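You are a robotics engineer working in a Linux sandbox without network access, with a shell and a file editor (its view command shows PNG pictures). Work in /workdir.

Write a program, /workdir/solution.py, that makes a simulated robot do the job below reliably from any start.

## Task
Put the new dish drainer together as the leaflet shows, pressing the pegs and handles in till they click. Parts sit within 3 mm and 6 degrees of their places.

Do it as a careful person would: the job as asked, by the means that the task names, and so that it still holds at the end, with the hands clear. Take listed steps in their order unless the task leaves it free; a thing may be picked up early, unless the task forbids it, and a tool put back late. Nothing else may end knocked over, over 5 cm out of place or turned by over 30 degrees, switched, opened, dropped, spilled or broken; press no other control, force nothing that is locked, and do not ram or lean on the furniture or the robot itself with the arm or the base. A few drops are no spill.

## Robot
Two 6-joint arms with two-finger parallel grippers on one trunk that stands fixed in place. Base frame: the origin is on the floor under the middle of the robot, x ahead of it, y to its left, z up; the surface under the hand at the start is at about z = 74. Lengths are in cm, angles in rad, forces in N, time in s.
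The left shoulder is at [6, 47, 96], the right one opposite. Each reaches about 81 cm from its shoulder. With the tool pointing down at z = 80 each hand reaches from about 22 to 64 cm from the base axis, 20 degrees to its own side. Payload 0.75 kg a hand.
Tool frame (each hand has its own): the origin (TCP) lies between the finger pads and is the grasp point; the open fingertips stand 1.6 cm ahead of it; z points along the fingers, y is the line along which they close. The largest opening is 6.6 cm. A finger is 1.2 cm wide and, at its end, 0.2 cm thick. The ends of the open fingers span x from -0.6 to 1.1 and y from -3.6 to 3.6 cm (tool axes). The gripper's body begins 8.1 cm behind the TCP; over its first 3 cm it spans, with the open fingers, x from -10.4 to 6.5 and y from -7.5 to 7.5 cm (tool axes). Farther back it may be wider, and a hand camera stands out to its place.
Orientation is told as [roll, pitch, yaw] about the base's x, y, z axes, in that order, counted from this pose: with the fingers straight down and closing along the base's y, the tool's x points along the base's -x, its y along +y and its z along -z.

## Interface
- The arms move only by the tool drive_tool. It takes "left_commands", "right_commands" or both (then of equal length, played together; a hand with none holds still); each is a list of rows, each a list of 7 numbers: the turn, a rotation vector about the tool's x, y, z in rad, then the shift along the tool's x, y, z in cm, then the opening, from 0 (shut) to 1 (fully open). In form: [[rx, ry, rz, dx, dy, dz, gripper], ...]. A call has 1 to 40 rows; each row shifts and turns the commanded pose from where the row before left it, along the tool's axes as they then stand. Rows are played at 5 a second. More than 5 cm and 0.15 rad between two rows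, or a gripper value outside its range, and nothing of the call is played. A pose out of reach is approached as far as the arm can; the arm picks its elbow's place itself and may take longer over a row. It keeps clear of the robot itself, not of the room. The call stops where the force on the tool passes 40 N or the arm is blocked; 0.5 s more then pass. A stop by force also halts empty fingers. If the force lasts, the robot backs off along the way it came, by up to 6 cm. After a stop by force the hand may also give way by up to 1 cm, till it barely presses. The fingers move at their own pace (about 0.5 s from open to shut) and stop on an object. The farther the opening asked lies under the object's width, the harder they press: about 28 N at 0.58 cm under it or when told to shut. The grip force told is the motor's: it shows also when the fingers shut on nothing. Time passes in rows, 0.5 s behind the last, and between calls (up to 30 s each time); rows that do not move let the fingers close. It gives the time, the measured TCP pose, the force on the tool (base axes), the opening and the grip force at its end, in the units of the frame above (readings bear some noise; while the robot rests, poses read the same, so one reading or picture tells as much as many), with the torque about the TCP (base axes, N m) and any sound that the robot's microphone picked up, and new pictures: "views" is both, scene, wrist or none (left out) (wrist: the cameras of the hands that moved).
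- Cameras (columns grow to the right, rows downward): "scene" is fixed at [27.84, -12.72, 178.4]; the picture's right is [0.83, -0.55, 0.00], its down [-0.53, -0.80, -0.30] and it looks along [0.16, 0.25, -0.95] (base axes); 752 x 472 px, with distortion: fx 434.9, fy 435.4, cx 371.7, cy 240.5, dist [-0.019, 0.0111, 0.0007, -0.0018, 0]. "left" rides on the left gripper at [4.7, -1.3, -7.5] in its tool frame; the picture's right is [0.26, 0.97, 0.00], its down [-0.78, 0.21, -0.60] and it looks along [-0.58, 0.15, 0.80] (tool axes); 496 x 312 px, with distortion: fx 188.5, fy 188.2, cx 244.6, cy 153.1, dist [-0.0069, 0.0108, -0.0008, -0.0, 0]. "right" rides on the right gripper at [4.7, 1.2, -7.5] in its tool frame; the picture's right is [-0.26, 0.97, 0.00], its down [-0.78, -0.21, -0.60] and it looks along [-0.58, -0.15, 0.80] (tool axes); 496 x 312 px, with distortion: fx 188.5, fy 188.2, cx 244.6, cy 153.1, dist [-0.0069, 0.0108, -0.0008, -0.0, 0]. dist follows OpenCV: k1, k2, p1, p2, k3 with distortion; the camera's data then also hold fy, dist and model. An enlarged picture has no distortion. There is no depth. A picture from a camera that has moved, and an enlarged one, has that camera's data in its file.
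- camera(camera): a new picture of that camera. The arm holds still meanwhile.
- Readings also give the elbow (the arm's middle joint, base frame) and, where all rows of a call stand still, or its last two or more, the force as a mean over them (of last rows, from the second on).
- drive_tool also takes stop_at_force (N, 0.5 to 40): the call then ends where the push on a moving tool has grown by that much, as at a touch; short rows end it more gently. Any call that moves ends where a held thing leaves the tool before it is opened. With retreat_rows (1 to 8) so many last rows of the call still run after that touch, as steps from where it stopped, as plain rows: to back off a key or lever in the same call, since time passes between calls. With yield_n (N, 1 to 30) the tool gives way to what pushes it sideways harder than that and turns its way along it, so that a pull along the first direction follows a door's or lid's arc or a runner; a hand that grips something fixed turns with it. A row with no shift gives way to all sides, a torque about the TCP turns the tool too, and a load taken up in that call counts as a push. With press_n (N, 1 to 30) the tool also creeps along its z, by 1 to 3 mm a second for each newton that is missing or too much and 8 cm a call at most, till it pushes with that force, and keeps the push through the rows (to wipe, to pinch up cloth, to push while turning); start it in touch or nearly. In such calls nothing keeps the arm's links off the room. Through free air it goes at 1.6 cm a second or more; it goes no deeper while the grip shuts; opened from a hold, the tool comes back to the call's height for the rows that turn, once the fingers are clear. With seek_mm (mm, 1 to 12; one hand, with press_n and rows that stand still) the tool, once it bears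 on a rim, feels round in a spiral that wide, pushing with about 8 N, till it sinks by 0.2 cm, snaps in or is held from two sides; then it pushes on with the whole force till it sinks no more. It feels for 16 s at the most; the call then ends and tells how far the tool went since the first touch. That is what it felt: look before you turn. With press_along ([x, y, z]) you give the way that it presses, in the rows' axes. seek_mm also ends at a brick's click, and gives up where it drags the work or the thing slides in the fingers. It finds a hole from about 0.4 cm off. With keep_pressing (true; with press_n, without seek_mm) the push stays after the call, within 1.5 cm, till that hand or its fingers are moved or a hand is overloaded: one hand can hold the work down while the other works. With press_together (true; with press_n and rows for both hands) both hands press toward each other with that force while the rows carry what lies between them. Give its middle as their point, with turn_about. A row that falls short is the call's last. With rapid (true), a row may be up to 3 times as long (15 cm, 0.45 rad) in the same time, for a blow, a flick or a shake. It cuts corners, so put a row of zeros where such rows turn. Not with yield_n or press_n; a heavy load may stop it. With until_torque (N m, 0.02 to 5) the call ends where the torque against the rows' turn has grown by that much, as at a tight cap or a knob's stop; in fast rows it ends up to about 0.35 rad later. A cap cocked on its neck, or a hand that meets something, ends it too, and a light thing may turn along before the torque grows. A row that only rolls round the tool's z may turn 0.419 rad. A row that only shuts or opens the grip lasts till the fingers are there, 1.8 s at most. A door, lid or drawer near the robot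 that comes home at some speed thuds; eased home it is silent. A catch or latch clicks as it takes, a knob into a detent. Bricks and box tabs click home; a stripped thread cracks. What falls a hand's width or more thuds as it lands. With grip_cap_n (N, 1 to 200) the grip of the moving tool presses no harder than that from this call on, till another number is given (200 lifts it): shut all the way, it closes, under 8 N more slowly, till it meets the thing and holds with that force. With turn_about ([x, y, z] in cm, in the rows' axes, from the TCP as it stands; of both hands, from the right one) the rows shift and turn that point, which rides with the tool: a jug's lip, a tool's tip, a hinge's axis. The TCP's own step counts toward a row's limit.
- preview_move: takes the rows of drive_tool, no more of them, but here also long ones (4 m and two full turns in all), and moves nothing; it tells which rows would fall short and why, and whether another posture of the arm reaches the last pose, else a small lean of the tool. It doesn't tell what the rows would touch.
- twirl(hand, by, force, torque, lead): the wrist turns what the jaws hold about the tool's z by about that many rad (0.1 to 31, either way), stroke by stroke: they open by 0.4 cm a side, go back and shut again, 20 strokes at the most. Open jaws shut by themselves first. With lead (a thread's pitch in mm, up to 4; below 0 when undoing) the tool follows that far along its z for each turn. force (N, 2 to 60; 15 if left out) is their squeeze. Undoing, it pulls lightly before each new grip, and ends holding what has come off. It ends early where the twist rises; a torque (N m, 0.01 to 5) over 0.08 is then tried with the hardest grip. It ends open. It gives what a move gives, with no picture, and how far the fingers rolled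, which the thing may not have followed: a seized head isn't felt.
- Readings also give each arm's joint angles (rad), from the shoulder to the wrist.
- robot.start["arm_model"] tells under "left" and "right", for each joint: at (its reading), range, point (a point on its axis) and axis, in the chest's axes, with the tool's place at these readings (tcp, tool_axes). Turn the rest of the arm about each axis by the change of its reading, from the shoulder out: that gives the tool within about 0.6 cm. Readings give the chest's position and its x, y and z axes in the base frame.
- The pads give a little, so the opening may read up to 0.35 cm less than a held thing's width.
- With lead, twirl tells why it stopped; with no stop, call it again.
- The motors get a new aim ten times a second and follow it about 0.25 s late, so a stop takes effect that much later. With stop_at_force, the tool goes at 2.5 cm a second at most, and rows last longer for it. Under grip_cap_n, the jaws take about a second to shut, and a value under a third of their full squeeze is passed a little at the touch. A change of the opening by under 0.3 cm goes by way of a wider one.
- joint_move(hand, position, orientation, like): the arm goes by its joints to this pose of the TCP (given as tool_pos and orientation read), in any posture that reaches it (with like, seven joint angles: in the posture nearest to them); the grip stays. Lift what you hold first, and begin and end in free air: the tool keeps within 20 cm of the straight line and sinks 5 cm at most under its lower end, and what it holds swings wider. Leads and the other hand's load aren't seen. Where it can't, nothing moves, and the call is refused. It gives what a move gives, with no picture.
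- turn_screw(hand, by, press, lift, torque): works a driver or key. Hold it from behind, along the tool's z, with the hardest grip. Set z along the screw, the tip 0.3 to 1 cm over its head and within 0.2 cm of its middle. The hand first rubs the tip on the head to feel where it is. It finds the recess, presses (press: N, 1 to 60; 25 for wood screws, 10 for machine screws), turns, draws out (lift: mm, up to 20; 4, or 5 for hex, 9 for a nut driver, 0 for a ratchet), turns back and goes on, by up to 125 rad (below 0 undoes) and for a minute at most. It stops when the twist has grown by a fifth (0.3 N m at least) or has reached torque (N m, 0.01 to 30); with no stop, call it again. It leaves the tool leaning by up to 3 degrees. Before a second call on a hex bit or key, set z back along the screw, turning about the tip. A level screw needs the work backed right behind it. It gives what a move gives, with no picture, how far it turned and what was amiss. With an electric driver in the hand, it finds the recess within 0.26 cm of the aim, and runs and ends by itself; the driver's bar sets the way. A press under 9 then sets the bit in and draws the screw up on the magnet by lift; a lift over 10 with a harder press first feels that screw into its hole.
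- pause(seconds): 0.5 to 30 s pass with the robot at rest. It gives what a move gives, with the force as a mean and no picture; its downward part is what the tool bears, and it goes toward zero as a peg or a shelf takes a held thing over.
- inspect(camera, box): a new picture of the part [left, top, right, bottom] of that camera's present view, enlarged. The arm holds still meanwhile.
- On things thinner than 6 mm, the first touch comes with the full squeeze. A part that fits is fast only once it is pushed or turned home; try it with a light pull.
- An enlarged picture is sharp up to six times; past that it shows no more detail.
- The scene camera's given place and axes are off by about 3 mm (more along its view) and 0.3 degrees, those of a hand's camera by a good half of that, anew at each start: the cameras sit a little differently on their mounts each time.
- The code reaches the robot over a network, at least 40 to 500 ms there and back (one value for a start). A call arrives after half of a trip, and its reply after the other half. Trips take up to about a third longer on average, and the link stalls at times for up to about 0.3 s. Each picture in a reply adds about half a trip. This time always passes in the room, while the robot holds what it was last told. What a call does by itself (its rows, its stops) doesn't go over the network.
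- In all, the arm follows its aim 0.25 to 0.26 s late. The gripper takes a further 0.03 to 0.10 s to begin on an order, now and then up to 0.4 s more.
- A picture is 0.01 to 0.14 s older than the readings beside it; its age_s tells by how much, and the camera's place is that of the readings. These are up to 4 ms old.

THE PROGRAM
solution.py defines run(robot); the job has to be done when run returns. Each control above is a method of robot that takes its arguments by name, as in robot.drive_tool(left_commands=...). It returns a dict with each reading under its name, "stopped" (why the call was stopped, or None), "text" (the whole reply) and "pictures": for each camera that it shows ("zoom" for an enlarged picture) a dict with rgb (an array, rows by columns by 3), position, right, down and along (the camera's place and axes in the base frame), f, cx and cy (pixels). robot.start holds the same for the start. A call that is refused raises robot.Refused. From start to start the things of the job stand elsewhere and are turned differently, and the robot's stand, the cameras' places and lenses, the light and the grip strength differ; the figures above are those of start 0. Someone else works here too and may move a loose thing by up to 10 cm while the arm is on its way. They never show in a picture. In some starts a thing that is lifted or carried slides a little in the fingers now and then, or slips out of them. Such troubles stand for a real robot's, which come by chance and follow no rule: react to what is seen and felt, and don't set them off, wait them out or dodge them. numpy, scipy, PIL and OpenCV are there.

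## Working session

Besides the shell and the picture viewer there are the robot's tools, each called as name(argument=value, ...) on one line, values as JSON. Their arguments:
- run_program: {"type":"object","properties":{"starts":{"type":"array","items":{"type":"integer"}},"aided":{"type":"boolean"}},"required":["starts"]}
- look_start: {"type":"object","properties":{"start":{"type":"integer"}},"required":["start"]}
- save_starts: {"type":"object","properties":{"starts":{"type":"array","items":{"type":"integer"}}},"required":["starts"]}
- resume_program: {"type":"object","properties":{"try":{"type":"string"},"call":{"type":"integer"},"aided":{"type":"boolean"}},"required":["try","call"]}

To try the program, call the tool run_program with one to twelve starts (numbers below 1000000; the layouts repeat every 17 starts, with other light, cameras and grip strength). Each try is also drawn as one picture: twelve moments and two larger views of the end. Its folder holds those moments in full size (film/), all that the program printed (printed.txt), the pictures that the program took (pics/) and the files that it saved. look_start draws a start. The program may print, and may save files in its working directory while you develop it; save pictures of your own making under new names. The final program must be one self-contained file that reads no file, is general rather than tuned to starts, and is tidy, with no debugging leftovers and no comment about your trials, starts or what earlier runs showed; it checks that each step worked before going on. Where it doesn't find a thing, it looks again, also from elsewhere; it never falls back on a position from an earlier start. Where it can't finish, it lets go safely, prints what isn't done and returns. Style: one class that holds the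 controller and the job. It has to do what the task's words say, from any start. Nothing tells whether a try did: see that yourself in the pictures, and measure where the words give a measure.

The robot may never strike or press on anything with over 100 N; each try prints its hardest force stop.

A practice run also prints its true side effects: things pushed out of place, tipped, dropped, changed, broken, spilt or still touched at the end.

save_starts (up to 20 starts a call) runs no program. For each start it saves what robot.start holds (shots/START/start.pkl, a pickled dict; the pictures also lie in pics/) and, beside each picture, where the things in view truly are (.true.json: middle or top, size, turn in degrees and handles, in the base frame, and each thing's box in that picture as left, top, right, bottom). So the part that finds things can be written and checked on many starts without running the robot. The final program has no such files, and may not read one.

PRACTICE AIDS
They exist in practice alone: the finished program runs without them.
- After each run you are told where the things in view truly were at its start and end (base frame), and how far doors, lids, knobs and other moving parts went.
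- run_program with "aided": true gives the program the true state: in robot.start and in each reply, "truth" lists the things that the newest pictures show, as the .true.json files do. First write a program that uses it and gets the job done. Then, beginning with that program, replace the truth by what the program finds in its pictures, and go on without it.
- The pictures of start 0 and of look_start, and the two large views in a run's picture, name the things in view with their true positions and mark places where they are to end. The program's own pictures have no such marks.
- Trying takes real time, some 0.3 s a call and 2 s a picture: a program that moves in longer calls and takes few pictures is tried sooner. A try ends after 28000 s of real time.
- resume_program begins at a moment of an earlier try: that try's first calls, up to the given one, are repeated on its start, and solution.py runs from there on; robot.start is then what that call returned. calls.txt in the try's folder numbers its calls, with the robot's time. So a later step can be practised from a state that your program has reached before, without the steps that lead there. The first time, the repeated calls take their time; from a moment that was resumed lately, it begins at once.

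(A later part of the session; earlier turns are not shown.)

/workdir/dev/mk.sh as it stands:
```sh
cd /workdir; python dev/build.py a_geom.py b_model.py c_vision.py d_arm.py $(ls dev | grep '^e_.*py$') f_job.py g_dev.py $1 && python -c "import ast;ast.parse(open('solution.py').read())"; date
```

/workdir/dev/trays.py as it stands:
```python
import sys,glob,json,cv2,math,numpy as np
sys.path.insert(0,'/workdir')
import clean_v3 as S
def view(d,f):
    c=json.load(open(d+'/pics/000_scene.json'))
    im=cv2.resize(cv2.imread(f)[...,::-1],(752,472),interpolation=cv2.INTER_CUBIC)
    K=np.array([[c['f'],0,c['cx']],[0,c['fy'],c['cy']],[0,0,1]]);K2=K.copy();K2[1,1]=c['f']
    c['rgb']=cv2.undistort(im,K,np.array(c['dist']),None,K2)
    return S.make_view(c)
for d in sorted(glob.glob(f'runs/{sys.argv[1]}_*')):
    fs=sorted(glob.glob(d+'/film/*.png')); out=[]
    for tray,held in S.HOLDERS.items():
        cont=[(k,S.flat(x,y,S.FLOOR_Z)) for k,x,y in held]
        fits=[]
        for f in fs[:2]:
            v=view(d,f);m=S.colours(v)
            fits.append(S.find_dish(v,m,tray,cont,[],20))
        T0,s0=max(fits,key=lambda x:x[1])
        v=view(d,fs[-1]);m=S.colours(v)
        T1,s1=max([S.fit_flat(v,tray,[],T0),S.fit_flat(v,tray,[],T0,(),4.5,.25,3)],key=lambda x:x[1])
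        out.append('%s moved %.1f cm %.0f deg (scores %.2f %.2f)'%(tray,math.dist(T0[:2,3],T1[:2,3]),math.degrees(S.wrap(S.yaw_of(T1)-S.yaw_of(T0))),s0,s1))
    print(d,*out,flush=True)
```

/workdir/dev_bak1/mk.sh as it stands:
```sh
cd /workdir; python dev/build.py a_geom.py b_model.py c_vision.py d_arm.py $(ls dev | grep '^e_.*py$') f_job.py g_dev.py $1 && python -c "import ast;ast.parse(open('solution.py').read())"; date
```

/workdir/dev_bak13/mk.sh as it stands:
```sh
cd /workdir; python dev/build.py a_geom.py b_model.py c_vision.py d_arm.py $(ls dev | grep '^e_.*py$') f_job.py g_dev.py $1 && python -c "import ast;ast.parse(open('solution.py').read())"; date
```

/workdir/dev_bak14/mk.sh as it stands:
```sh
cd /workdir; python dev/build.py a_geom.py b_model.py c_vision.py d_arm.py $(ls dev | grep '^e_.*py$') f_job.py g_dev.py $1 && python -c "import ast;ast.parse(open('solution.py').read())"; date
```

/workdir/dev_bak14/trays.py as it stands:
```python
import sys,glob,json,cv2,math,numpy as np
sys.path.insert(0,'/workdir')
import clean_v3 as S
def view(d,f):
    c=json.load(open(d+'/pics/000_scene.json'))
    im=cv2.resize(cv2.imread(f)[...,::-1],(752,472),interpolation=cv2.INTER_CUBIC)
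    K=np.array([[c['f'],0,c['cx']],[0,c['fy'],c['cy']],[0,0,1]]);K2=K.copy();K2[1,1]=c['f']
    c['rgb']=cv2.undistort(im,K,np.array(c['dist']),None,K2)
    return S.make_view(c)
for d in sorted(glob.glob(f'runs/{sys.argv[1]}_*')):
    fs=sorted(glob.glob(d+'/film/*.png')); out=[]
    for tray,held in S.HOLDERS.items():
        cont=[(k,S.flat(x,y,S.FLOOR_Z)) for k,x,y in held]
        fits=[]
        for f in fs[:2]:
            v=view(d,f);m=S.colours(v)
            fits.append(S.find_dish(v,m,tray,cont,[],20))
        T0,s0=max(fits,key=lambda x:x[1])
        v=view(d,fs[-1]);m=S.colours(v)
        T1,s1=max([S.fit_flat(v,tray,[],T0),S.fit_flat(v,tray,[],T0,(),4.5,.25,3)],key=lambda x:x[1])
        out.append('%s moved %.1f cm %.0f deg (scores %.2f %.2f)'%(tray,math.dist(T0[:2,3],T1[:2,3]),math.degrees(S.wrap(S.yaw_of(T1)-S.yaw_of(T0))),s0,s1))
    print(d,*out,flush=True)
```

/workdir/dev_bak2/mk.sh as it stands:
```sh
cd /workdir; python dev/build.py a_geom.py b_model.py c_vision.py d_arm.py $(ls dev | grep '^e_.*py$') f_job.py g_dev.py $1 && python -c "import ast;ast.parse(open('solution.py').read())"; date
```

run_program(starts=[184,185,186,187,188,189,190,191,192,193,194,195])

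```text
start 184: the program ran to its end; ended at 887 s after 474 calls; force stops 0; side effects: none; picture: runs/050_start184/film.png
truly, at the start (base frame, cm): drainer base middle [47.7, 7.7, 75.2], turned -173.0 degrees; tall plate hoop middle [58.6, 41.7, 79.1], turned -93.0 degrees; tall plate hoop middle [44.2, 35.5, 79.1], turned -93.0 degrees; tall plate hoop middle [57.8, 27.7, 79.1], turned -93.0 degrees; low plate hoop middle [44.6, 42.5, 77.7], turned -93.0 degrees; low plate hoop middle [58.2, 34.7, 77.7], turned -93.0 degrees; low plate hoop middle [43.8, 28.5, 77.7], turned -93.0 degrees; cutlery cup middle [50.4, -25.6, 79.1], turned 10.0 degrees; cutlery cup middle [42.3, -10.6, 78.7], turned -14.0 degrees; tumbler peg middle [39.7, -21.5, 79.1], turned 92.0 degrees; tumbler peg middle [39.9, -26.5, 79.1], turned 92.0 degrees; tumbler peg middle [40.1, -31.5, 79.1], turned 92.0 degrees; tumbler peg middle [40.3, -36.5, 79.1], turned 92.0 degrees; drainer handle middle [56.5, -30.4, 77.6], turned -88.0 degrees; drainer handle middle [56.8, -36.4, 77.6], turned -88.0 degrees; peg packing tray middle [50.5, -28.6, 74.8], turned -88.0 degrees
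truly, at the end (base frame, cm): drainer base middle [46.1, 1.7, 75.2], turned -31.0 degrees; tall plate hoop middle [40.6, 9.9, 79.2], turned -31.0 degrees; tall plate hoop middle [38.1, 11.4, 79.2], turned -31.0 degrees; tall plate hoop middle [43.1, 8.4, 79.2], turned -31.0 degrees; low plate hoop middle [48.0, 5.4, 77.8], turned -31.0 degrees; low plate hoop middle [45.5, 6.9, 77.8], turned -31.0 degrees; low plate hoop middle [50.5, 3.9, 77.8], turned -31.0 degrees; cutlery cup middle [54.3, -3.0, 79.2], turned -121.0 degrees; cutlery cup middle [57.9, 3.0, 79.2], turned 59.0 degrees; tumbler peg middle [51.6, -10.1, 79.2], turned 120.0 degrees; tumbler peg middle [45.4, -6.3, 79.2], turned 149.0 degrees; tumbler peg middle [39.3, -2.6, 79.3], turned 104.0 degrees; tumbler peg middle [33.1, 1.0, 79.2], turned 148.0 degrees; drainer handle middle [59.1, -6.1, 77.7], turned -31.0 degrees; drainer handle middle [33.0, 9.5, 77.7], turned -31.0 degrees
The drainer is put together.

start 185: the program ran to its end; ended at 840 s after 463 calls; force stops 0; side effects: none; picture: runs/050_start185/film.png
truly, at the start (base frame, cm): drainer base middle [50.8, 0.3, 75.2], turned -84.0 degrees; tall plate hoop middle [52.5, 40.2, 79.1], turned -86.0 degrees; tall plate hoop middle [39.0, 32.2, 79.1], turned -86.0 degrees; tall plate hoop middle [53.5, 26.2, 79.1], turned -86.0 degrees; low plate hoop middle [38.5, 39.2, 77.7], turned -86.0 degrees; low plate hoop middle [53.0, 33.2, 77.7], turned -86.0 degrees; low plate hoop middle [39.5, 25.2, 77.7], turned -86.0 degrees; cutlery cup middle [42.3, -29.2, 79.1], turned -99.0 degrees; cutlery cup middle [32.2, -47.4, 78.7], turned -147.0 degrees; tumbler peg middle [35.0, -24.0, 79.1], turned 90.0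 degrees; tumbler peg middle [35.0, -29.0, 79.1], turned 90.0 degrees; tumbler peg middle [35.0, -34.0, 79.1], turned 90.0 degrees; tumbler peg middle [35.0, -39.0, 79.1], turned 90.0 degrees; drainer handle middle [51.5, -33.5, 77.6], turned -90.0 degrees; drainer handle middle [51.5, -39.5, 77.6], turned -90.0 degrees; peg packing tray middle [45.5, -31.5, 74.8], turned -90.0 degrees
truly, at the end (base frame, cm): drainer base middle [39.0, -0.5, 75.2], turned -40.0 degrees; tall plate hoop middle [34.9, 8.5, 79.2], turned -39.0 degrees; tall plate hoop middle [32.6, 10.3, 79.2], turned -40.0 degrees; tall plate hoop middle [37.1, 6.6, 79.2], turned -39.0 degrees; low plate hoop middle [41.6, 2.9, 77.8], turned -40.0 degrees; low plate hoop middle [39.4, 4.7, 77.8], turned 140.0 degrees; low plate hoop middle [43.8, 1.0, 77.8], turned 140.0 degrees; cutlery cup middle [50.9, -1.0, 79.2], turned 50.0 degrees; cutlery cup middle [46.5, -6.4, 79.2], turned 140.0 degrees; tumbler peg middle [42.9, -13.0, 79.3], turned -100.0 degrees; tumbler peg middle [37.2, -8.3, 79.2], turned 51.0 degrees; tumbler peg middle [31.6, -3.7, 79.2], turned 51.0 degrees; tumbler peg middle [26.1, 0.9, 79.2], turned 51.0 degrees; drainer handle middle [50.7, -10.2, 77.7], turned -39.0 degrees; drainer handle middle [27.3, 9.2, 77.7], turned -40.0 degrees
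The drainer is put together.

start 186: the program ran to its end; ended at 897 s after 474 calls; force stops 0; side effects: none; picture: runs/050_start186/film.png
truly, at the start (base frame, cm): drainer base middle [49.1, 11.0, 75.2], turned -87.0 degrees; tall plate hoop middle [52.5, 48.5, 79.1], turned -90.0 degrees; tall plate hoop middle [38.5, 41.5, 79.1], turned -90.0 degrees; tall plate hoop middle [52.5, 34.5, 79.1], turned -90.0 degrees; low plate hoop middle [38.5, 48.5, 77.7], turned -90.0 degrees; low plate hoop middle [52.5, 41.5, 77.7], turned -90.0 degrees; low plate hoop middle [38.5, 34.5, 77.7], turned -90.0 degrees; cutlery cup middle [55.0, -15.0, 79.1], turned -90.0 degrees; cutlery cup middle [34.4, -39.3, 78.7], turned 34.0 degrees; tumbler peg middle [35.0, -14.0, 79.1], turned 90.0 degrees; tumbler peg middle [35.0, -19.0, 79.1], turned 90.0 degrees; tumbler peg middle [35.0, -24.0, 79.1], turned 90.0 degrees; tumbler peg middle [35.0, -29.0, 79.1], turned 90.0 degrees; drainer handle middle [51.5, -23.5, 77.6], turned -90.0 degrees; drainer handle middle [51.5, -29.5, 77.6], turned -90.0 degrees; peg packing tray middle [45.5, -21.5, 74.8], turned -90.0 degrees
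truly, at the end (base frame, cm): drainer base middle [42.0, 4.8, 75.2], turned -14.0 degrees; tall plate hoop middle [37.1, 10.3, 79.2], turned -14.0 degrees; tall plate hoop middle [31.5, 11.7, 79.2], turned -14.0 degrees; tall plate hoop middle [34.3, 11.0, 79.2], turned -14.0 degrees; low plate hoop middle [42.8, 8.9, 77.8], turned -14.0 degrees; low plate hoop middle [45.6, 8.2, 77.8], turned 166.0 degrees; low plate hoop middle [40.0, 9.6, 77.8], turned -14.0 degrees; cutlery cup middle [52.8, 9.5, 79.2], turned 76.0 degrees; cutlery cup middle [51.2, 2.7, 79.2], turned 76.0 degrees; tumbler peg middle [50.7, -4.8, 79.2], turned 122.0 degrees; tumbler peg middle [43.8, -3.0, 79.2], turned 136.0 degrees; tumbler peg middle [36.7, -1.4, 79.2], turned 137.0 degrees; tumbler peg middle [29.9, 0.3, 79.2], turned -89.0 degrees; drainer handle middle [56.7, 1.2, 77.7], turned -14.0 degrees; drainer handle middle [27.2, 8.4, 77.7], turned -14.0 degrees
The drainer is put together.

start 187: the program ran to its end; ended at 990 s after 529 calls; force stops 0; side effects: none; picture: runs/050_start187/film.png
truly, at the start (base frame, cm): drainer base middle [57.1, 14.8, 75.2], turned 93.0 degrees; tall plate hoop middle [60.8, 52.8, 79.1], turned -89.0 degrees; tall plate hoop middle [46.9, 45.7, 79.1], turned -89.0 degrees; tall plate hoop middle [60.9, 38.8, 79.1], turned -89.0 degrees; low plate hoop middle [46.8, 52.7, 77.7], turned -89.0 degrees; low plate hoop middle [60.9, 45.8, 77.7], turned -89.0 degrees; low plate hoop middle [46.9, 38.7, 77.7], turned -89.0 degrees; cutlery cup middle [34.6, 0.5, 78.7], turned -128.0 degrees; cutlery cup middle [33.0, 15.2, 78.7], turned -95.0 degrees; tumbler peg middle [39.9, -11.8, 79.1], turned 94.0 degrees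; tumbler peg middle [40.2, -16.8, 79.1], turned 94.0 degrees; tumbler peg middle [40.5, -21.8, 79.1], turned 94.0 degrees; tumbler peg middle [40.9, -26.8, 79.1], turned 94.0 degrees; drainer handle middle [57.0, -20.2, 77.6], turned -86.0 degrees; drainer handle middle [57.3, -26.2, 77.6], turned -86.0 degrees; peg packing tray middle [50.8, -18.6, 74.8], turned -86.0 degrees
truly, at the end (base frame, cm): drainer base middle [44.5, 6.8, 75.2], turned -5.0 degrees; tall plate hoop middle [36.0, 11.9, 79.2], turned -5.0 degrees; tall plate hoop middle [33.2, 12.2, 79.2], turned -6.0 degrees; tall plate hoop middle [39.0, 11.6, 79.2], turned -5.0 degrees; low plate hoop middle [44.7, 11.0, 77.8], turned -5.0 degrees; low plate hoop middle [41.9, 11.3, 77.8], turned -5.0 degrees; low plate hoop middle [47.6, 10.7, 77.8], turned 175.0 degrees; cutlery cup middle [54.0, 6.1, 79.2], turned 175.0 degrees; cutlery cup middle [54.6, 13.1, 79.2], turned -95.0 degrees; tumbler peg middle [33.0, 0.6, 79.2], turned 146.0 degrees; tumbler peg middle [40.2, 0.0, 79.2], turned 130.0 degrees; tumbler peg middle [47.5, -0.7, 79.2], turned 145.0 degrees; tumbler peg middle [54.6, -1.3, 79.2], turned 12.0 degrees; drainer handle middle [29.4, 8.3, 77.7], turned -5.0 degrees; drainer handle middle [59.6, 5.4, 77.7], turned -6.0 degrees
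The drainer is put together.

start 188: the program ran to its end; ended at 860 s after 488 calls; force stops 0; side effects: none; picture: runs/050_start188/film.png
truly, at the start (base frame, cm): drainer base middle [53.2, 4.8, 75.2], turned 178.0 degrees; tall plate hoop middle [64.2, 38.8, 79.1], turned -86.0 degrees; tall plate hoop middle [50.7, 30.9, 79.1], turned -86.0 degrees; tall plate hoop middle [65.2, 24.9, 79.1], turned -86.0 degrees; low plate hoop middle [50.2, 37.8, 77.7], turned -86.0 degrees; low plate hoop middle [64.7, 31.9, 77.7], turned -86.0 degrees; low plate hoop middle [51.2, 23.9, 77.7], turned -86.0 degrees; cutlery cup middle [38.5, -26.5, 78.7], turned -86.0 degrees; cutlery cup middle [37.4, -36.1, 78.7], turned 14.0 degrees; tumbler peg middle [47.2, -23.6, 79.1], turned 91.0 degrees; tumbler peg middle [47.3, -28.6, 79.1], turned 91.0 degrees; tumbler peg middle [47.4, -33.6, 79.1], turned 91.0 degrees; tumbler peg middle [47.4, -38.6, 79.1], turned 91.0 degrees; drainer handle middle [63.8, -32.9, 77.6], turned -89.0 degrees; drainer handle middle [63.9, -38.9, 77.6], turned -89.0 degrees; hoop packing tray middle [57.7, 31.4, 74.8], turned -86.0 degrees
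truly, at the end (base frame, cm): drainer base middle [47.8, 1.2, 75.2], turned -32.0 degrees; tall plate hoop middle [42.5, 9.5, 79.2], turned -32.0 degrees; tall plate hoop middle [40.0, 11.0, 79.2], turned -32.0 degrees; tall plate hoop middle [44.9, 7.9, 79.2], turned -32.0 degrees; low plate hoop middle [47.4, 6.4, 77.8], turned -32.0 degrees; low plate hoop middle [52.3, 3.3, 77.8], turned -32.0 degrees; low plate hoop middle [49.8, 4.9, 77.8], turned -32.0 degrees; cutlery cup middle [55.9, -3.6, 79.2], turned 148.0 degrees; cutlery cup middle [59.6, 2.3, 79.2], turned 148.0 degrees; tumbler peg middle [52.9, -10.7, 79.2], turned 119.0 degrees; tumbler peg middle [47.0, -6.8, 79.2], turned 148.0 degrees; tumbler peg middle [40.9, -3.0, 79.2], turned 150.0 degrees; tumbler peg middle [34.8, 0.8, 79.2], turned 149.0 degrees; drainer handle middle [34.9, 9.3, 77.7], turned -32.0 degrees; drainer handle middle [60.7, -6.8, 77.7], turned 148.0 degrees
The drainer is put together.

start 189: the program ran to its end; ended at 1046 s after 545 calls; force stops 0; side effects: none; picture: runs/050_start189/film.png
truly, at the start (base frame, cm): drainer base middle [52.5, 14.1, 75.2], turned -88.0 degrees; tall plate hoop middle [60.0, 55.0, 79.1], turned -88.0 degrees; tall plate hoop middle [46.3, 47.5, 79.1], turned -88.0 degrees; tall plate hoop middle [60.5, 41.0, 79.1], turned -88.0 degrees; low plate hoop middle [46.0, 54.5, 77.7], turned -88.0 degrees; low plate hoop middle [60.3, 48.0, 77.7], turned -88.0 degrees; low plate hoop middle [46.6, 40.5, 77.7], turned -88.0 degrees; cutlery cup middle [58.1, -12.7, 79.1], turned -60.0 degrees; cutlery cup middle [34.1, 2.4, 78.7], turned -104.0 degrees; tumbler peg middle [40.5, -9.8, 79.1], turned 91.0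 degrees; tumbler peg middle [40.5, -14.8, 79.1], turned 91.0 degrees; tumbler peg middle [40.6, -19.8, 79.1], turned 91.0 degrees; tumbler peg middle [40.7, -24.8, 79.1], turned 91.0 degrees; drainer handle middle [57.1, -19.0, 77.6], turned -89.0 degrees; drainer handle middle [57.2, -25.0, 77.6], turned -89.0 degrees; hoop packing tray middle [53.3, 47.8, 74.8], turned -88.0 degrees
truly, at the end (base frame, cm): drainer base middle [43.6, 8.6, 75.2], turned -2.0 degrees; tall plate hoop middle [37.7, 13.1, 79.2], turned -2.0 degrees; tall plate hoop middle [31.9, 13.3, 79.2], turned -2.0 degrees; tall plate hoop middle [34.8, 13.2, 79.2], turned -2.0 degrees; low plate hoop middle [43.6, 12.8, 77.8], turned -2.0 degrees; low plate hoop middle [40.6, 13.0, 77.8], turned -2.0 degrees; low plate hoop middle [46.4, 12.7, 77.8], turned -2.0 degrees; cutlery cup middle [53.3, 15.4, 79.2], turned 88.0 degrees; cutlery cup middle [53.0, 8.4, 79.2], turned 88.0 degrees; tumbler peg middle [32.3, 1.7, 79.2], turned 150.0 degrees; tumbler peg middle [39.7, 1.5, 79.2], turned 149.0 degrees; tumbler peg middle [46.9, 1.2, 79.2], turned 60.0 degrees; tumbler peg middle [54.2, 1.1, 79.2], turned 58.0 degrees; drainer handle middle [28.4, 9.2, 77.7], turned -2.0 degrees; drainer handle middle [58.8, 8.0, 77.7], turned -2.0 degrees
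the cup is not where it was
The drainer is put together.

start 190: the program ran to its end; ended at 992 s after 488 calls; force stops 0; side effects: none; picture: runs/050_start190/film.png
truly, at the start (base frame, cm): drainer base middle [47.3, -3.9, 75.2], turned -89.0 degrees; tall plate hoop middle [54.5, 33.9, 79.1], turned -90.0 degrees; tall plate hoop middle [40.5, 26.9, 79.1], turned -90.0 degrees; tall plate hoop middle [54.5, 19.9, 79.1], turned -90.0 degrees; low plate hoop middle [40.5, 33.9, 77.7], turned -90.0 degrees; low plate hoop middle [54.5, 26.9, 77.7], turned -90.0 degrees; low plate hoop middle [40.5, 19.9, 77.7], turned -90.0 degrees; cutlery cup middle [54.6, -31.5, 79.1], turned -89.0 degrees; cutlery cup middle [30.3, -12.7, 78.7], turned -110.0 degrees; tumbler peg middle [34.6, -31.0, 79.1], turned 91.0 degrees; tumbler peg middle [34.7, -36.0, 79.1], turned 91.0 degrees; tumbler peg middle [34.9, -41.0, 79.1], turned 91.0 degrees; tumbler peg middle [35.0, -46.0, 79.1], turned 91.0 degrees; drainer handle middle [51.3, -40.1, 77.6], turned -89.0 degrees; drainer handle middle [51.5, -46.1, 77.6], turned -89.0 degrees; peg packing tray middle [45.3, -38.3, 74.8], turned -89.0 degrees
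truly, at the end (base frame, cm): drainer base middle [39.2, -6.6, 75.2], turned -58.0 degrees; tall plate hoop middle [38.2, 3.2, 79.2], turned -59.0 degrees; tall plate hoop middle [36.6, 5.7, 79.2], turned -59.0 degrees; tall plate hoop middle [39.7, 0.7, 79.2], turned -59.0 degrees; low plate hoop middle [41.2, -1.7, 77.8], turned -59.0 degrees; low plate hoop middle [44.2, -6.7, 77.8], turned -59.0 degrees; low plate hoop middle [42.7, -4.2, 77.8], turned -59.0 degrees; cutlery cup middle [50.3, -10.9, 79.2], turned -58.0 degrees; cutlery cup middle [44.3, -14.5, 79.2], turned -149.0 degrees; tumbler peg middle [38.7, -19.5, 79.2], turned 17.0 degrees; tumbler peg middle [34.9, -13.4, 79.2], turned 31.0 degrees; tumbler peg middle [31.2, -7.2, 79.3], turned 32.0 degrees; tumbler peg middle [27.4, -1.1, 79.2], turned 27.0 degrees; drainer handle middle [31.3, 6.4, 77.7], turned -59.0 degrees; drainer handle middle [47.1, -19.5, 77.7], turned -58.0 degrees
The drainer is put together.

start 191: the program ran to its end; ended at 857 s after 492 calls; force stops 0; side effects: none; picture: runs/050_start191/film.png
truly, at the start (base frame, cm): drainer base middle [56.6, 14.3, 75.2], turned -93.0 degrees; tall plate hoop middle [61.8, 52.1, 79.1], turned -90.0 degrees; tall plate hoop middle [47.8, 45.1, 79.1], turned -90.0 degrees; tall plate hoop middle [61.7, 38.1, 79.1], turned -90.0 degrees; low plate hoop middle [47.8, 52.1, 77.7], turned -90.0 degrees; low plate hoop middle [61.8, 45.1, 77.7], turned -90.0 degrees; low plate hoop middle [47.7, 38.1, 77.7], turned -90.0 degrees; cutlery cup middle [54.8, -34.0, 78.7], turned -57.0 degrees; cutlery cup middle [38.7, 13.3, 78.7], turned -132.0 degrees; tumbler peg middle [45.0, -9.0, 79.1], turned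 90.0 degrees; tumbler peg middle [45.0, -14.0, 79.1], turned 90.0 degrees; tumbler peg middle [45.0, -19.0, 79.1], turned 90.0 degrees; tumbler peg middle [45.0, -24.0, 79.1], turned 90.0 degrees; drainer handle middle [61.5, -18.5, 77.6], turned -90.0 degrees; drainer handle middle [61.5, -24.5, 77.6], turned -90.0 degrees; peg packing tray middle [55.5, -16.5, 74.8], turned -90.0 degrees
truly, at the end (base frame, cm): drainer base middle [45.6, 9.3, 75.2], turned -4.0 degrees; tall plate hoop middle [37.0, 14.2, 79.2], turned -4.0 degrees; tall plate hoop middle [39.9, 14.0, 79.2], turned -4.0 degrees; tall plate hoop middle [34.1, 14.4, 79.2], turned -4.0 degrees; low plate hoop middle [45.7, 13.5, 77.8], turned -4.0 degrees; low plate hoop middle [42.8, 13.7, 77.8], turned -4.0 degrees; low plate hoop middle [48.6, 13.3, 77.8], turned -4.0 degrees; cutlery cup middle [55.0, 8.8, 79.2], turned 86.0 degrees; cutlery cup middle [55.6, 15.8, 79.2], turned -4.0 degrees; tumbler peg middle [34.2, 2.9, 79.2], turned 116.0 degrees; tumbler peg middle [41.4, 2.3, 79.2], turned 146.0 degrees; tumbler peg middle [48.7, 1.9, 79.2], turned 146.0 degrees; tumbler peg middle [55.8, 1.4, 79.2], turned 54.0 degrees; drainer handle middle [30.4, 10.5, 77.7], turned -4.0 degrees; drainer handle middle [60.7, 8.2, 77.7], turned -4.0 degrees
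The drainer is put together.

start 192: the program ran to its end; ended at 961 s after 502 calls; force stops 0; side effects: none; picture: runs/050_start192/film.png
truly, at the start (base frame, cm): drainer base middle [51.8, 0.1, 75.2], turned 85.0 degrees; tall plate hoop middle [64.1, 40.1, 79.1], turned -88.0 degrees; tall plate hoop middle [50.3, 32.7, 79.1], turned -88.0 degrees; tall plate hoop middle [64.5, 26.1, 79.1], turned -88.0 degrees; low plate hoop middle [50.1, 39.6, 77.7], turned -88.0 degrees; low plate hoop middle [64.3, 33.1, 77.7], turned -88.0 degrees; low plate hoop middle [50.5, 25.7, 77.7], turned -88.0 degrees; cutlery cup middle [52.4, -29.6, 79.1], turned 19.0 degrees; cutlery cup middle [37.7, -37.4, 78.7], turned -14.0 degrees; tumbler peg middle [46.1, -25.7, 79.1], turned 93.0 degrees; tumbler peg middle [46.4, -30.7, 79.1], turned 93.0 degrees; tumbler peg middle [46.6, -35.7, 79.1], turned 93.0 degrees; tumbler peg middle [46.9, -40.7, 79.1], turned 93.0 degrees; drainer handle middle [63.1, -34.4, 77.6], turned -87.0 degrees; drainer handle middle [63.4, -40.4, 77.6], turned -87.0 degrees; peg packing tray middle [57.0, -32.7, 74.8], turned -87.0 degrees
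truly, at the end (base frame, cm): drainer base middle [50.2, -2.1, 75.2], turned -25.0 degrees; tall plate hoop middle [43.9, 5.5, 79.2], turned 155.0 degrees; tall plate hoop middle [41.3, 6.7, 79.2], turned 155.0 degrees; tall plate hoop middle [46.6, 4.3, 79.2], turned 155.0 degrees; low plate hoop middle [51.8, 1.8, 77.8], turned 155.0 degrees; low plate hoop middle [49.2, 3.0, 77.8], turned 155.0 degrees; low plate hoop middle [54.4, 0.6, 77.8], turned 155.0 degrees; cutlery cup middle [58.9, -5.9, 79.2], turned 65.0 degrees; cutlery cup middle [61.8, 0.5, 79.2], turned 65.0 degrees; tumbler peg middle [37.4, -4.1, 79.2], turned -85.0 degrees; tumbler peg middle [43.9, -7.1, 79.2], turned 126.0 degrees; tumbler peg middle [50.4, -10.1, 79.2], turned 126.0 degrees; tumbler peg middle [57.0, -13.2, 79.2], turned 66.0 degrees; drainer handle middle [36.4, 4.3, 77.7], turned -25.0 degrees; drainer handle middle [64.0, -8.5, 77.7], turned -25.0 degrees
The drainer is put together.

start 193: the program ran to its end; ended at 1016 s after 517 calls; force stops 0; side effects: none; picture: runs/050_start193/film.png
truly, at the start (base frame, cm): drainer base middle [52.3, 10.8, 75.2], turned -94.0 degrees; tall plate hoop middle [54.0, 49.2, 79.1], turned -93.0 degrees; tall plate hoop middle [39.6, 43.1, 79.1], turned -93.0 degrees; tall plate hoop middle [53.2, 35.3, 79.1], turned -93.0 degrees; low plate hoop middle [40.0, 50.1, 77.7], turned -93.0 degrees; low plate hoop middle [53.6, 42.2, 77.7], turned -93.0 degrees; low plate hoop middle [39.2, 36.1, 77.7], turned -93.0 degrees; cutlery cup middle [64.6, -20.7, 78.7], turned -37.0 degrees; cutlery cup middle [29.6, -3.1, 78.7], turned 63.0 degrees; tumbler peg middle [35.0, -14.0, 79.1], turned 90.0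 degrees; tumbler peg middle [35.0, -19.0, 79.1], turned 90.0 degrees; tumbler peg middle [35.0, -24.0, 79.1], turned 90.0 degrees; tumbler peg middle [35.0, -29.0, 79.1], turned 90.0 degrees; drainer handle middle [51.5, -23.5, 77.6], turned -90.0 degrees; drainer handle middle [51.5, -29.5, 77.6], turned -90.0 degrees; hoop packing tray middle [46.6, 42.7, 74.8], turned -93.0 degrees
truly, at the end (base frame, cm): drainer base middle [42.7, 5.9, 75.2], turned -15.0 degrees; tall plate hoop middle [38.0, 11.5, 79.2], turned -15.0 degrees; tall plate hoop middle [32.4, 13.1, 79.2], turned -15.0 degrees; tall plate hoop middle [35.2, 12.3, 79.2], turned -15.0 degrees; low plate hoop middle [43.6, 10.0, 77.8], turned -15.0 degrees; low plate hoop middle [46.4, 9.2, 77.8], turned -15.0 degrees; low plate hoop middle [40.8, 10.8, 77.8], turned -15.0 degrees; cutlery cup middle [51.9, 3.6, 79.2], turned -15.0 degrees; cutlery cup middle [53.8, 10.3, 79.2], turned -105.0 degrees; tumbler peg middle [51.2, -3.9, 79.2], turned 134.0 degrees; tumbler peg middle [44.3, -2.0, 79.2], turned 134.0 degrees; tumbler peg middle [37.3, -0.1, 79.2], turned 135.0 degrees; tumbler peg middle [30.3, 1.8, 79.2], turned 135.0 degrees; drainer handle middle [57.4, 1.9, 77.7], turned -15.0 degrees; drainer handle middle [28.0, 9.9, 77.7], turned -16.0 degrees
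the cup is not where it was
The drainer is put together.

start 194: the program ran to its end; ended at 1206 s after 547 calls; force stops 0; side effects: none; picture: runs/050_start194/film.png
truly, at the start (base frame, cm): drainer base middle [54.2, 14.2, 75.2], turned -89.0 degrees; tall plate hoop middle [59.2, 51.9, 79.1], turned -94.0 degrees; tall plate hoop middle [44.7, 46.0, 79.1], turned -94.0 degrees; tall plate hoop middle [58.2, 38.0, 79.1], turned -94.0 degrees; low plate hoop middle [45.3, 53.0, 77.7], turned -94.0 degrees; low plate hoop middle [58.7, 44.9, 77.7], turned -94.0 degrees; low plate hoop middle [44.2, 39.0, 77.7], turned -94.0 degrees; cutlery cup middle [38.3, -33.6, 78.7], turned 113.0 degrees; cutlery cup middle [35.0, 6.0, 78.7], turned 37.0 degrees; tumbler peg middle [40.0, -9.0, 79.1], turned 90.0 degrees; tumbler peg middle [40.0, -14.0, 79.1], turned 90.0 degrees; tumbler peg middle [40.0, -19.0, 79.1], turned 90.0 degrees; tumbler peg middle [40.0, -24.0, 79.1], turned 90.0 degrees; drainer handle middle [56.5, -18.5, 77.6], turned -90.0 degrees; drainer handle middle [56.5, -24.5, 77.6], turned -90.0 degrees; peg packing tray middle [50.5, -16.5, 74.8], turned -90.0 degrees
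truly, at the end (base frame, cm): drainer base middle [44.0, 9.7, 75.2], turned -5.0 degrees; tall plate hoop middle [38.3, 14.4, 79.2], turned 175.0 degrees; tall plate hoop middle [32.6, 15.0, 79.2], turned -5.0 degrees; tall plate hoop middle [35.5, 14.7, 79.2], turned -5.0 degrees; low plate hoop middle [44.1, 13.9, 77.8], turned -5.0 degrees; low plate hoop middle [47.0, 13.7, 77.8], turned -5.0 degrees; low plate hoop middle [41.2, 14.2, 77.8], turned -5.0 degrees; cutlery cup middle [53.4, 9.1, 79.2], turned 85.0 degrees; cutlery cup middle [54.1, 16.1, 79.2], turned 175.0 degrees; tumbler peg middle [32.6, 3.4, 79.2], turned 145.0 degrees; tumbler peg middle [39.8, 2.9, 79.2], turned 145.0 degrees; tumbler peg middle [46.9, 2.3, 79.2], turned 144.0 degrees; tumbler peg middle [54.0, 1.6, 79.2], turned 54.0 degrees; drainer handle middle [28.8, 11.1, 77.7], turned -5.0 degrees; drainer handle middle [59.1, 8.4, 77.7], turned -5.0 degrees
The drainer is put together.

start 195: the program ran to its end; ended at 937 s after 494 calls; force stops 0; side effects: none; picture: runs/050_start195/film.png
truly, at the start (base frame, cm): drainer base middle [48.6, 10.2, 75.2], turned 157.0 degrees; tall plate hoop middle [57.7, 48.3, 79.1], turned -88.0 degrees; tall plate hoop middle [43.9, 40.9, 79.1], turned -88.0 degrees; tall plate hoop middle [58.1, 34.3, 79.1], turned -88.0 degrees; low plate hoop middle [43.7, 47.9, 77.7], turned -88.0 degrees; low plate hoop middle [57.9, 41.3, 77.7], turned -88.0 degrees; low plate hoop middle [44.1, 33.9, 77.7], turned -88.0 degrees; cutlery cup middle [47.0, -24.5, 79.1], turned 180.0 degrees; cutlery cup middle [53.0, -39.2, 78.7], turned -65.0 degrees; tumbler peg middle [40.0, -14.0, 79.1], turned 90.0 degrees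; tumbler peg middle [40.0, -19.0, 79.1], turned 90.0 degrees; tumbler peg middle [40.0, -24.0, 79.1], turned 90.0 degrees; tumbler peg middle [40.0, -29.0, 79.1], turned 90.0 degrees; drainer handle middle [56.5, -23.5, 77.6], turned -90.0 degrees; drainer handle middle [56.5, -29.5, 77.6], turned -90.0 degrees; hoop packing tray middle [50.9, 41.1, 74.8], turned -88.0 degrees
truly, at the end (base frame, cm): drainer base middle [43.9, 4.5, 75.2], turned -3.0 degrees; tall plate hoop middle [35.2, 9.2, 79.2], turned -3.0 degrees; tall plate hoop middle [32.3, 9.4, 79.2], turned -3.0 degrees; tall plate hoop middle [38.1, 9.1, 79.2], turned -3.0 degrees; low plate hoop middle [43.9, 8.7, 77.8], turned -3.0 degrees; low plate hoop middle [46.8, 8.6, 77.8], turned -3.0 degrees; low plate hoop middle [41.0, 8.9, 77.8], turned -3.0 degrees; cutlery cup middle [53.3, 4.3, 79.2], turned -93.0 degrees; cutlery cup middle [53.7, 11.2, 79.2], turned -3.0 degrees; tumbler peg middle [54.3, -3.3, 79.2], turned 118.0 degrees; tumbler peg middle [47.0, -2.9, 79.2], turned 118.0 degrees; tumbler peg middle [39.8, -2.5, 79.2], turned 146.0 degrees; tumbler peg middle [32.7, -2.1, 79.2], turned 27.0 degrees; drainer handle middle [59.0, 3.8, 77.7], turned -3.0 degrees; drainer handle middle [28.7, 5.3, 77.7], turned -3.0 degrees
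the cup is not where it was
The drainer is put together.
```

```bash
cd /workdir && cat dev/meas.py | head -20 && python dev/meas.py <<'E'
184|46.1 1.7 -31|40.6 9.9 79.2 -31|38.1 11.4 79.2 -31|43.1 8.4 79.2 -31|48.0 5.4 77.8 -31|45.5 6.9 77.8 -31|50.5 3.9 77.8 -31|54.3 -3.0 79.2 -121|57.9 3.0 79.2 59|51.6 -10.1 79.2 120|45.4 -6.3 79.2 149|39.3 -2.6 79.3 104|33.1 1.0 79.2 148|59.1 -6.1 77.7 -31|33.0 9.5 77.7 -31
185|39.0 -0.5 -40|34.9 8.5 79.2 -39|32.6 10.3 79.2 -40|37.1 6.6 79.2 -39|41.6 2.9 77.8 -40|39.4 4.7 77.8 140|43.8 1.0 77.8 140|50.9 -1.0 79.2 50|46.5 -6.4 79.2 140|42.9 -13.0 79.3 -100|37.2 -8.3 79.2 51|31.6 -3.7 79.2 51|26.1 0.9 79.2 51|50.7 -10.2 77.7 -39|27.3 9.2 77.7 -40
186|42.0 4.8 -14|37.1 10.3 79.2 -14|31.5 11.7 79.2 -14|34.3 11.0 79.2 -14|42.8 8.9 77.8 -14|45.6 8.2 77.8 166|40.0 9.6 77.8 -14|52.8 9.5 79.2 76|51.2 2.7 79.2 76|50.7 -4.8 79.2 122|43.8 -3.0 79.2 136|36.7 -1.4 79.2 137|29.9 0.3 79.2 -89|56.7 1.2 77.7 -14|27.2 8.4 77.7 -14
187|44.5 6.8 -5|36.0 11.9 79.2 -5|33.2 12.2 79.2 -6|39.0 11.6 79.2 -5|44.7 11.0 77.8 -5|41.9 11.3 77.8 -5|47.6 10.7 77.8 175|54.0 6.1 79.2 175|54.6 13.1 79.2 -95|33.0 0.6 79.2 146|40.2 0.0 79.2 130|47.5 -0.7 79.2 145|54.6 -1.3 79.2 12|29.4 8.3 77.7 -5|59.6 5.4 77.7 -6
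188|47.8 1.2 -32|42.5 9.5 79.2 -32|40.0 11.0 79.2 -32|44.9 7.9 79.2 -32|47.4 6.4 77.8 -32|52.3 3.3 77.8 -32|49.8 4.9 77.8 -32|55.9 -3.6 79.2 148|59.6 2.3 79.2 148|52.9 -10.7 79.2 119|47.0 -6.8 79.2 148|40.9 -3.0 79.2 150|34.8 0.8 79.2 149|34.9 9.3 77.7 -32|60.7 -6.8 77.7 148
189|43.6 8.6 -2|37.7 13.1 79.2 -2|31.9 13.3 79.2 -2|34.8 13.2 79.2 -2|43.6 12.8 77.8 -2|40.6 13.0 77.8 -2|46.4 12.7 77.8 -2|53.3 15.4 79.2 88|53.0 8.4 79.2 88|32.3 1.7 79.2 150|39.7 1.5 79.2 149|46.9 1.2 79.2 60|54.2 1.1 79.2 58|28.4 9.2 77.7 -2|58.8 8.0 77.7 -2
190|39.2 -6.6 -58|38.2 3.2 79.2 -59|36.6 5.7 79.2 -59|39.7 0.7 79.2 -59|41.2 -1.7 77.8 -59|44.2 -6.7 77.8 -59|42.7 -4.2 77.8 -59|50.3 -10.9 79.2 -58|44.3 -14.5 79.2 -149|38.7 -19.5 79.2 17|34.9 -13.4 79.2 31|31.2 -7.2 79.3 32|27.4 -1.1 79.2 27|31.3 6.4 77.7 -59|47.1 -19.5 77.7 -58
191|45.6 9.3 -4|37.0 14.2 79.2 -4|39.9 14.0 79.2 -4|34.1 14.4 79.2 -4|45.7 13.5 77.8 -4|42.8 13.7 77.8 -4|48.6 13.3 77.8 -4|55.0 8.8 79.2 86|55.6 15.8 79.2 -4|34.2 2.9 79.2 116|41.4 2.3 79.2 146|48.7 1.9 79.2 146|55.8 1.4 79.2 54|30.4 10.5 77.7 -4|60.7 8.2 77.7 -4
192|50.2 -2.1 -25|43.9 5.5 79.2 155|41.3 6.7 79.2 155|46.6 4.3 79.2 155|51.8 1.8 77.8 155|49.2 3.0 77.8 155|54.4 0.6 77.8 155|58.9 -5.9 79.2 65|61.8 0.5 79.2 65|37.4 -4.1 79.2 -85|43.9 -7.1 79.2 126|50.4 -10.1 79.2 126|57.0 -13.2 79.2 66|36.4 4.3 77.7 -25|64.0 -8.5 77.7 -25
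193|42.7 5.9 -15|38.0 11.5 79.2 -15|32.4 13.1 79.2 -15|35.2 12.3 79.2 -15|43.6 10.0 77.8 -15|46.4 9.2 77.8 -15|40.8 10.8 77.8 -15|51.9 3.6 79.2 -15|53.8 10.3 79.2 -105|51.2 -3.9 79.2 134|44.3 -2.0 79.2 134|37.3 -0.1 79.2 135|30.3 1.8 79.2 135|57.4 1.9 77.7 -15|28.0 9.9 77.7 -16
194|44.0 9.7 -5|38.3 14.4 79.2 175|32.6 15.0 79.2 -5|35.5 14.7 79.2 -5|44.1 13.9 77.8 -5|47.0 13.7 77.8 -5|41.2 14.2 77.8 -5|53.4 9.1 79.2 85|54.1 16.1 79.2 175|32.6 3.4 79.2 145|39.8 2.9 79.2 145|46.9 2.3 79.2 144|54.0 1.6 79.2 54|28.8 11.1 77.7 -5|59.1 8.4 77.7 -5
195|43.9 4.5 -3|35.2 9.2 79.2 -3|32.3 9.4 79.2 -3|38.1 9.1 79.2 -3|43.9 8.7 77.8 -3|46.8 8.6 77.8 -3|41.0 8.9 77.8 -3|53.3 4.3 79.2 -93|53.7 11.2 79.2 -3|54.3 -3.3 79.2 118|47.0 -2.9 79.2 118|39.8 -2.5 79.2 146|32.7 -2.1 79.2 27|59.0 3.8 77.7 -3|28.7 5.3 77.7 -3
E
timeout 400 python dev/trays.py 050; ls runs/050_start184/film; cmp solution.py clean_v6.py && cmp solution.py runs/050_start195/solution.py && echo same
```

```text
import sys,numpy as np
S=[('t',-11.8+2.9*k,4.2) for k in range(3)]+[('l',-11.8+2.9*k,4.2) for k in range(3,6)]+[('c',9.5,y) for y in(.2,7.2)]+[('p',x,-7.2) for x in(-10.8,-3.6,3.6,10.8)]+[('h',x,0) for x in(-15.2,15.2)]
K='tttlllccpppphh'; Z=dict(t=79.2,l=77.8,c=79.2,p=79.2,h=77.7)
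for line in sys.stdin:
    if not line.strip(): continue
    name,*it=line.split('|'); it=[list(map(float,x.split())) for x in it]; b,P=it[0],it[1:]; assert len(P)==14,name
    best=None
    for dy in np.arange(-.5,.51,.1):
        a=np.radians(b[2]+dy); R=np.array([[np.cos(a),-np.sin(a)],[np.sin(a),np.cos(a)]]); d=[];used=set()
        for k,p in zip(K,P):
            e,j=min((np.linalg.norm(R@s[1:]+b[:2]-np.array(p[:2])),j) for j,s in enumerate(S) if s[0]==k); d.append(e); used.add(j)
        if best is None or np.square(d).sum()<best[0]: best=np.square(d).sum(),max(d),len(used)
    yaw=max(abs((p[3]-b[2]+45)%90-45) for k,p in zip(K,P) if k!='p')
    print(name,'seats filled',best[2],'worst xy %.2f'%best[1],'worst dz %.1f'%max(abs(p[2]-Z[k]) for k,p in zip(K,P)),'worst turn',yaw)
184 seats filled 14 worst xy 0.10 worst dz 0.1 worst turn 0.0
185 seats filled 14 worst xy 0.20 worst dz 0.1 worst turn 1.0
186 seats filled 14 worst xy 0.14 worst dz 0.0 worst turn 0.0
187 seats filled 14 worst xy 0.11 worst dz 0.0 worst turn 1.0
188 seats filled 14 worst xy 0.23 worst dz 0.0 worst turn 0.0
189 seats filled 14 worst xy 0.26 worst dz 0.0 worst turn 0.0
190 seats filled 14 worst xy 0.10 worst dz 0.1 worst turn 1.0
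191 seats filled 14 worst xy 0.11 worst dz 0.0 worst turn 0.0
192 seats filled 14 worst xy 0.10 worst dz 0.0 worst turn 0.0
193 seats filled 14 worst xy 0.08 worst dz 0.0 worst turn 1.0
194 seats filled 14 worst xy 0.13 worst dz 0.0 worst turn 0.0
195 seats filled 14 worst xy 0.15 worst dz 0.0 worst turn 0.0
runs/050_start184 hoop_tray moved 0.2 cm -1 deg (scores 0.75 0.52) peg_tray moved 0.3 cm 0 deg (scores 0.61 0.43)
runs/050_start185 hoop_tray moved 0.7 cm -0 deg (scores 0.70 0.38) peg_tray moved 0.2 cm 0 deg (scores 0.52 0.47)
runs/050_start186 hoop_tray moved 0.7 cm -0 deg (scores 0.66 0.34) peg_tray moved 2.1 cm -1 deg (scores 0.63 0.45)
runs/050_start187 hoop_tray moved 0.2 cm -0 deg (scores 0.70 0.54) peg_tray moved 0.4 cm -0 deg (scores 0.47 0.38)
runs/050_start188 hoop_tray moved 2.4 cm -6 deg (scores 0.69 0.39) peg_tray moved 0.3 cm 0 deg (scores 0.68 0.49)
runs/050_start189 hoop_tray moved 0.1 cm -0 deg (scores 0.76 0.57) peg_tray moved 0.2 cm 1 deg (scores 0.62 0.40)
runs/050_start190 hoop_tray moved 0.0 cm 0 deg (scores 0.67 0.35) peg_tray moved 0.4 cm 0 deg (scores 0.41 0.51)
runs/050_start191 hoop_tray moved 2.0 cm -5 deg (scores 0.74 0.64) peg_tray moved 0.1 cm 0 deg (scores 0.70 0.34)
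runs/050_start192 hoop_tray moved 0.2 cm -0 deg (scores 0.73 0.52) peg_tray moved 0.5 cm -0 deg (scores 0.63 0.46)
runs/050_start193 hoop_tray moved 0.1 cm -0 deg (scores 0.66 0.44) peg_tray moved 0.6 cm 0 deg (scores 0.62 0.32)
runs/050_start194 hoop_tray moved 1.6 cm -5 deg (scores 0.65 0.43) peg_tray moved 0.3 cm 0 deg (scores 0.64 0.46)
runs/050_start195 hoop_tray moved 1.4 cm -4 deg (scores 0.75 0.60) peg_tray moved 0.0 cm -0 deg (scores 0.63 0.36)
00_0s.png
01_46s.png
02_74s.png
03_118s.png
04_157s.png
05_223s.png
06_280s.png
07_394s.png
08_490s.png
09_678s.png
10_793s.png
11_887s.png
same
```

View /workdir/runs/050_start191/film.png

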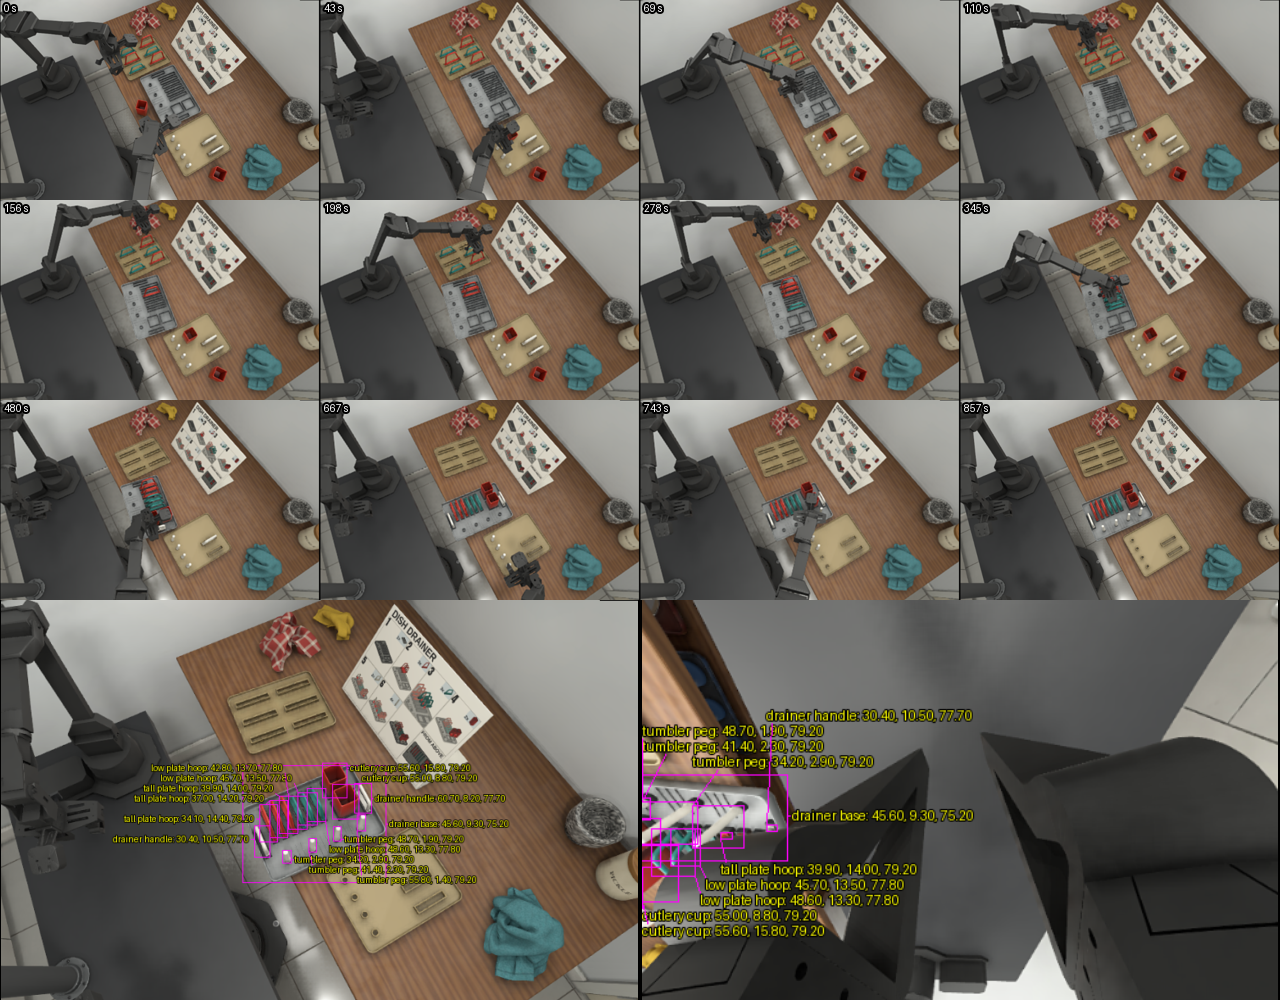

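```bash
cd /workdir && sh dev/mk.sh k_perch.py
```

```text
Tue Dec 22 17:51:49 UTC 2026
```

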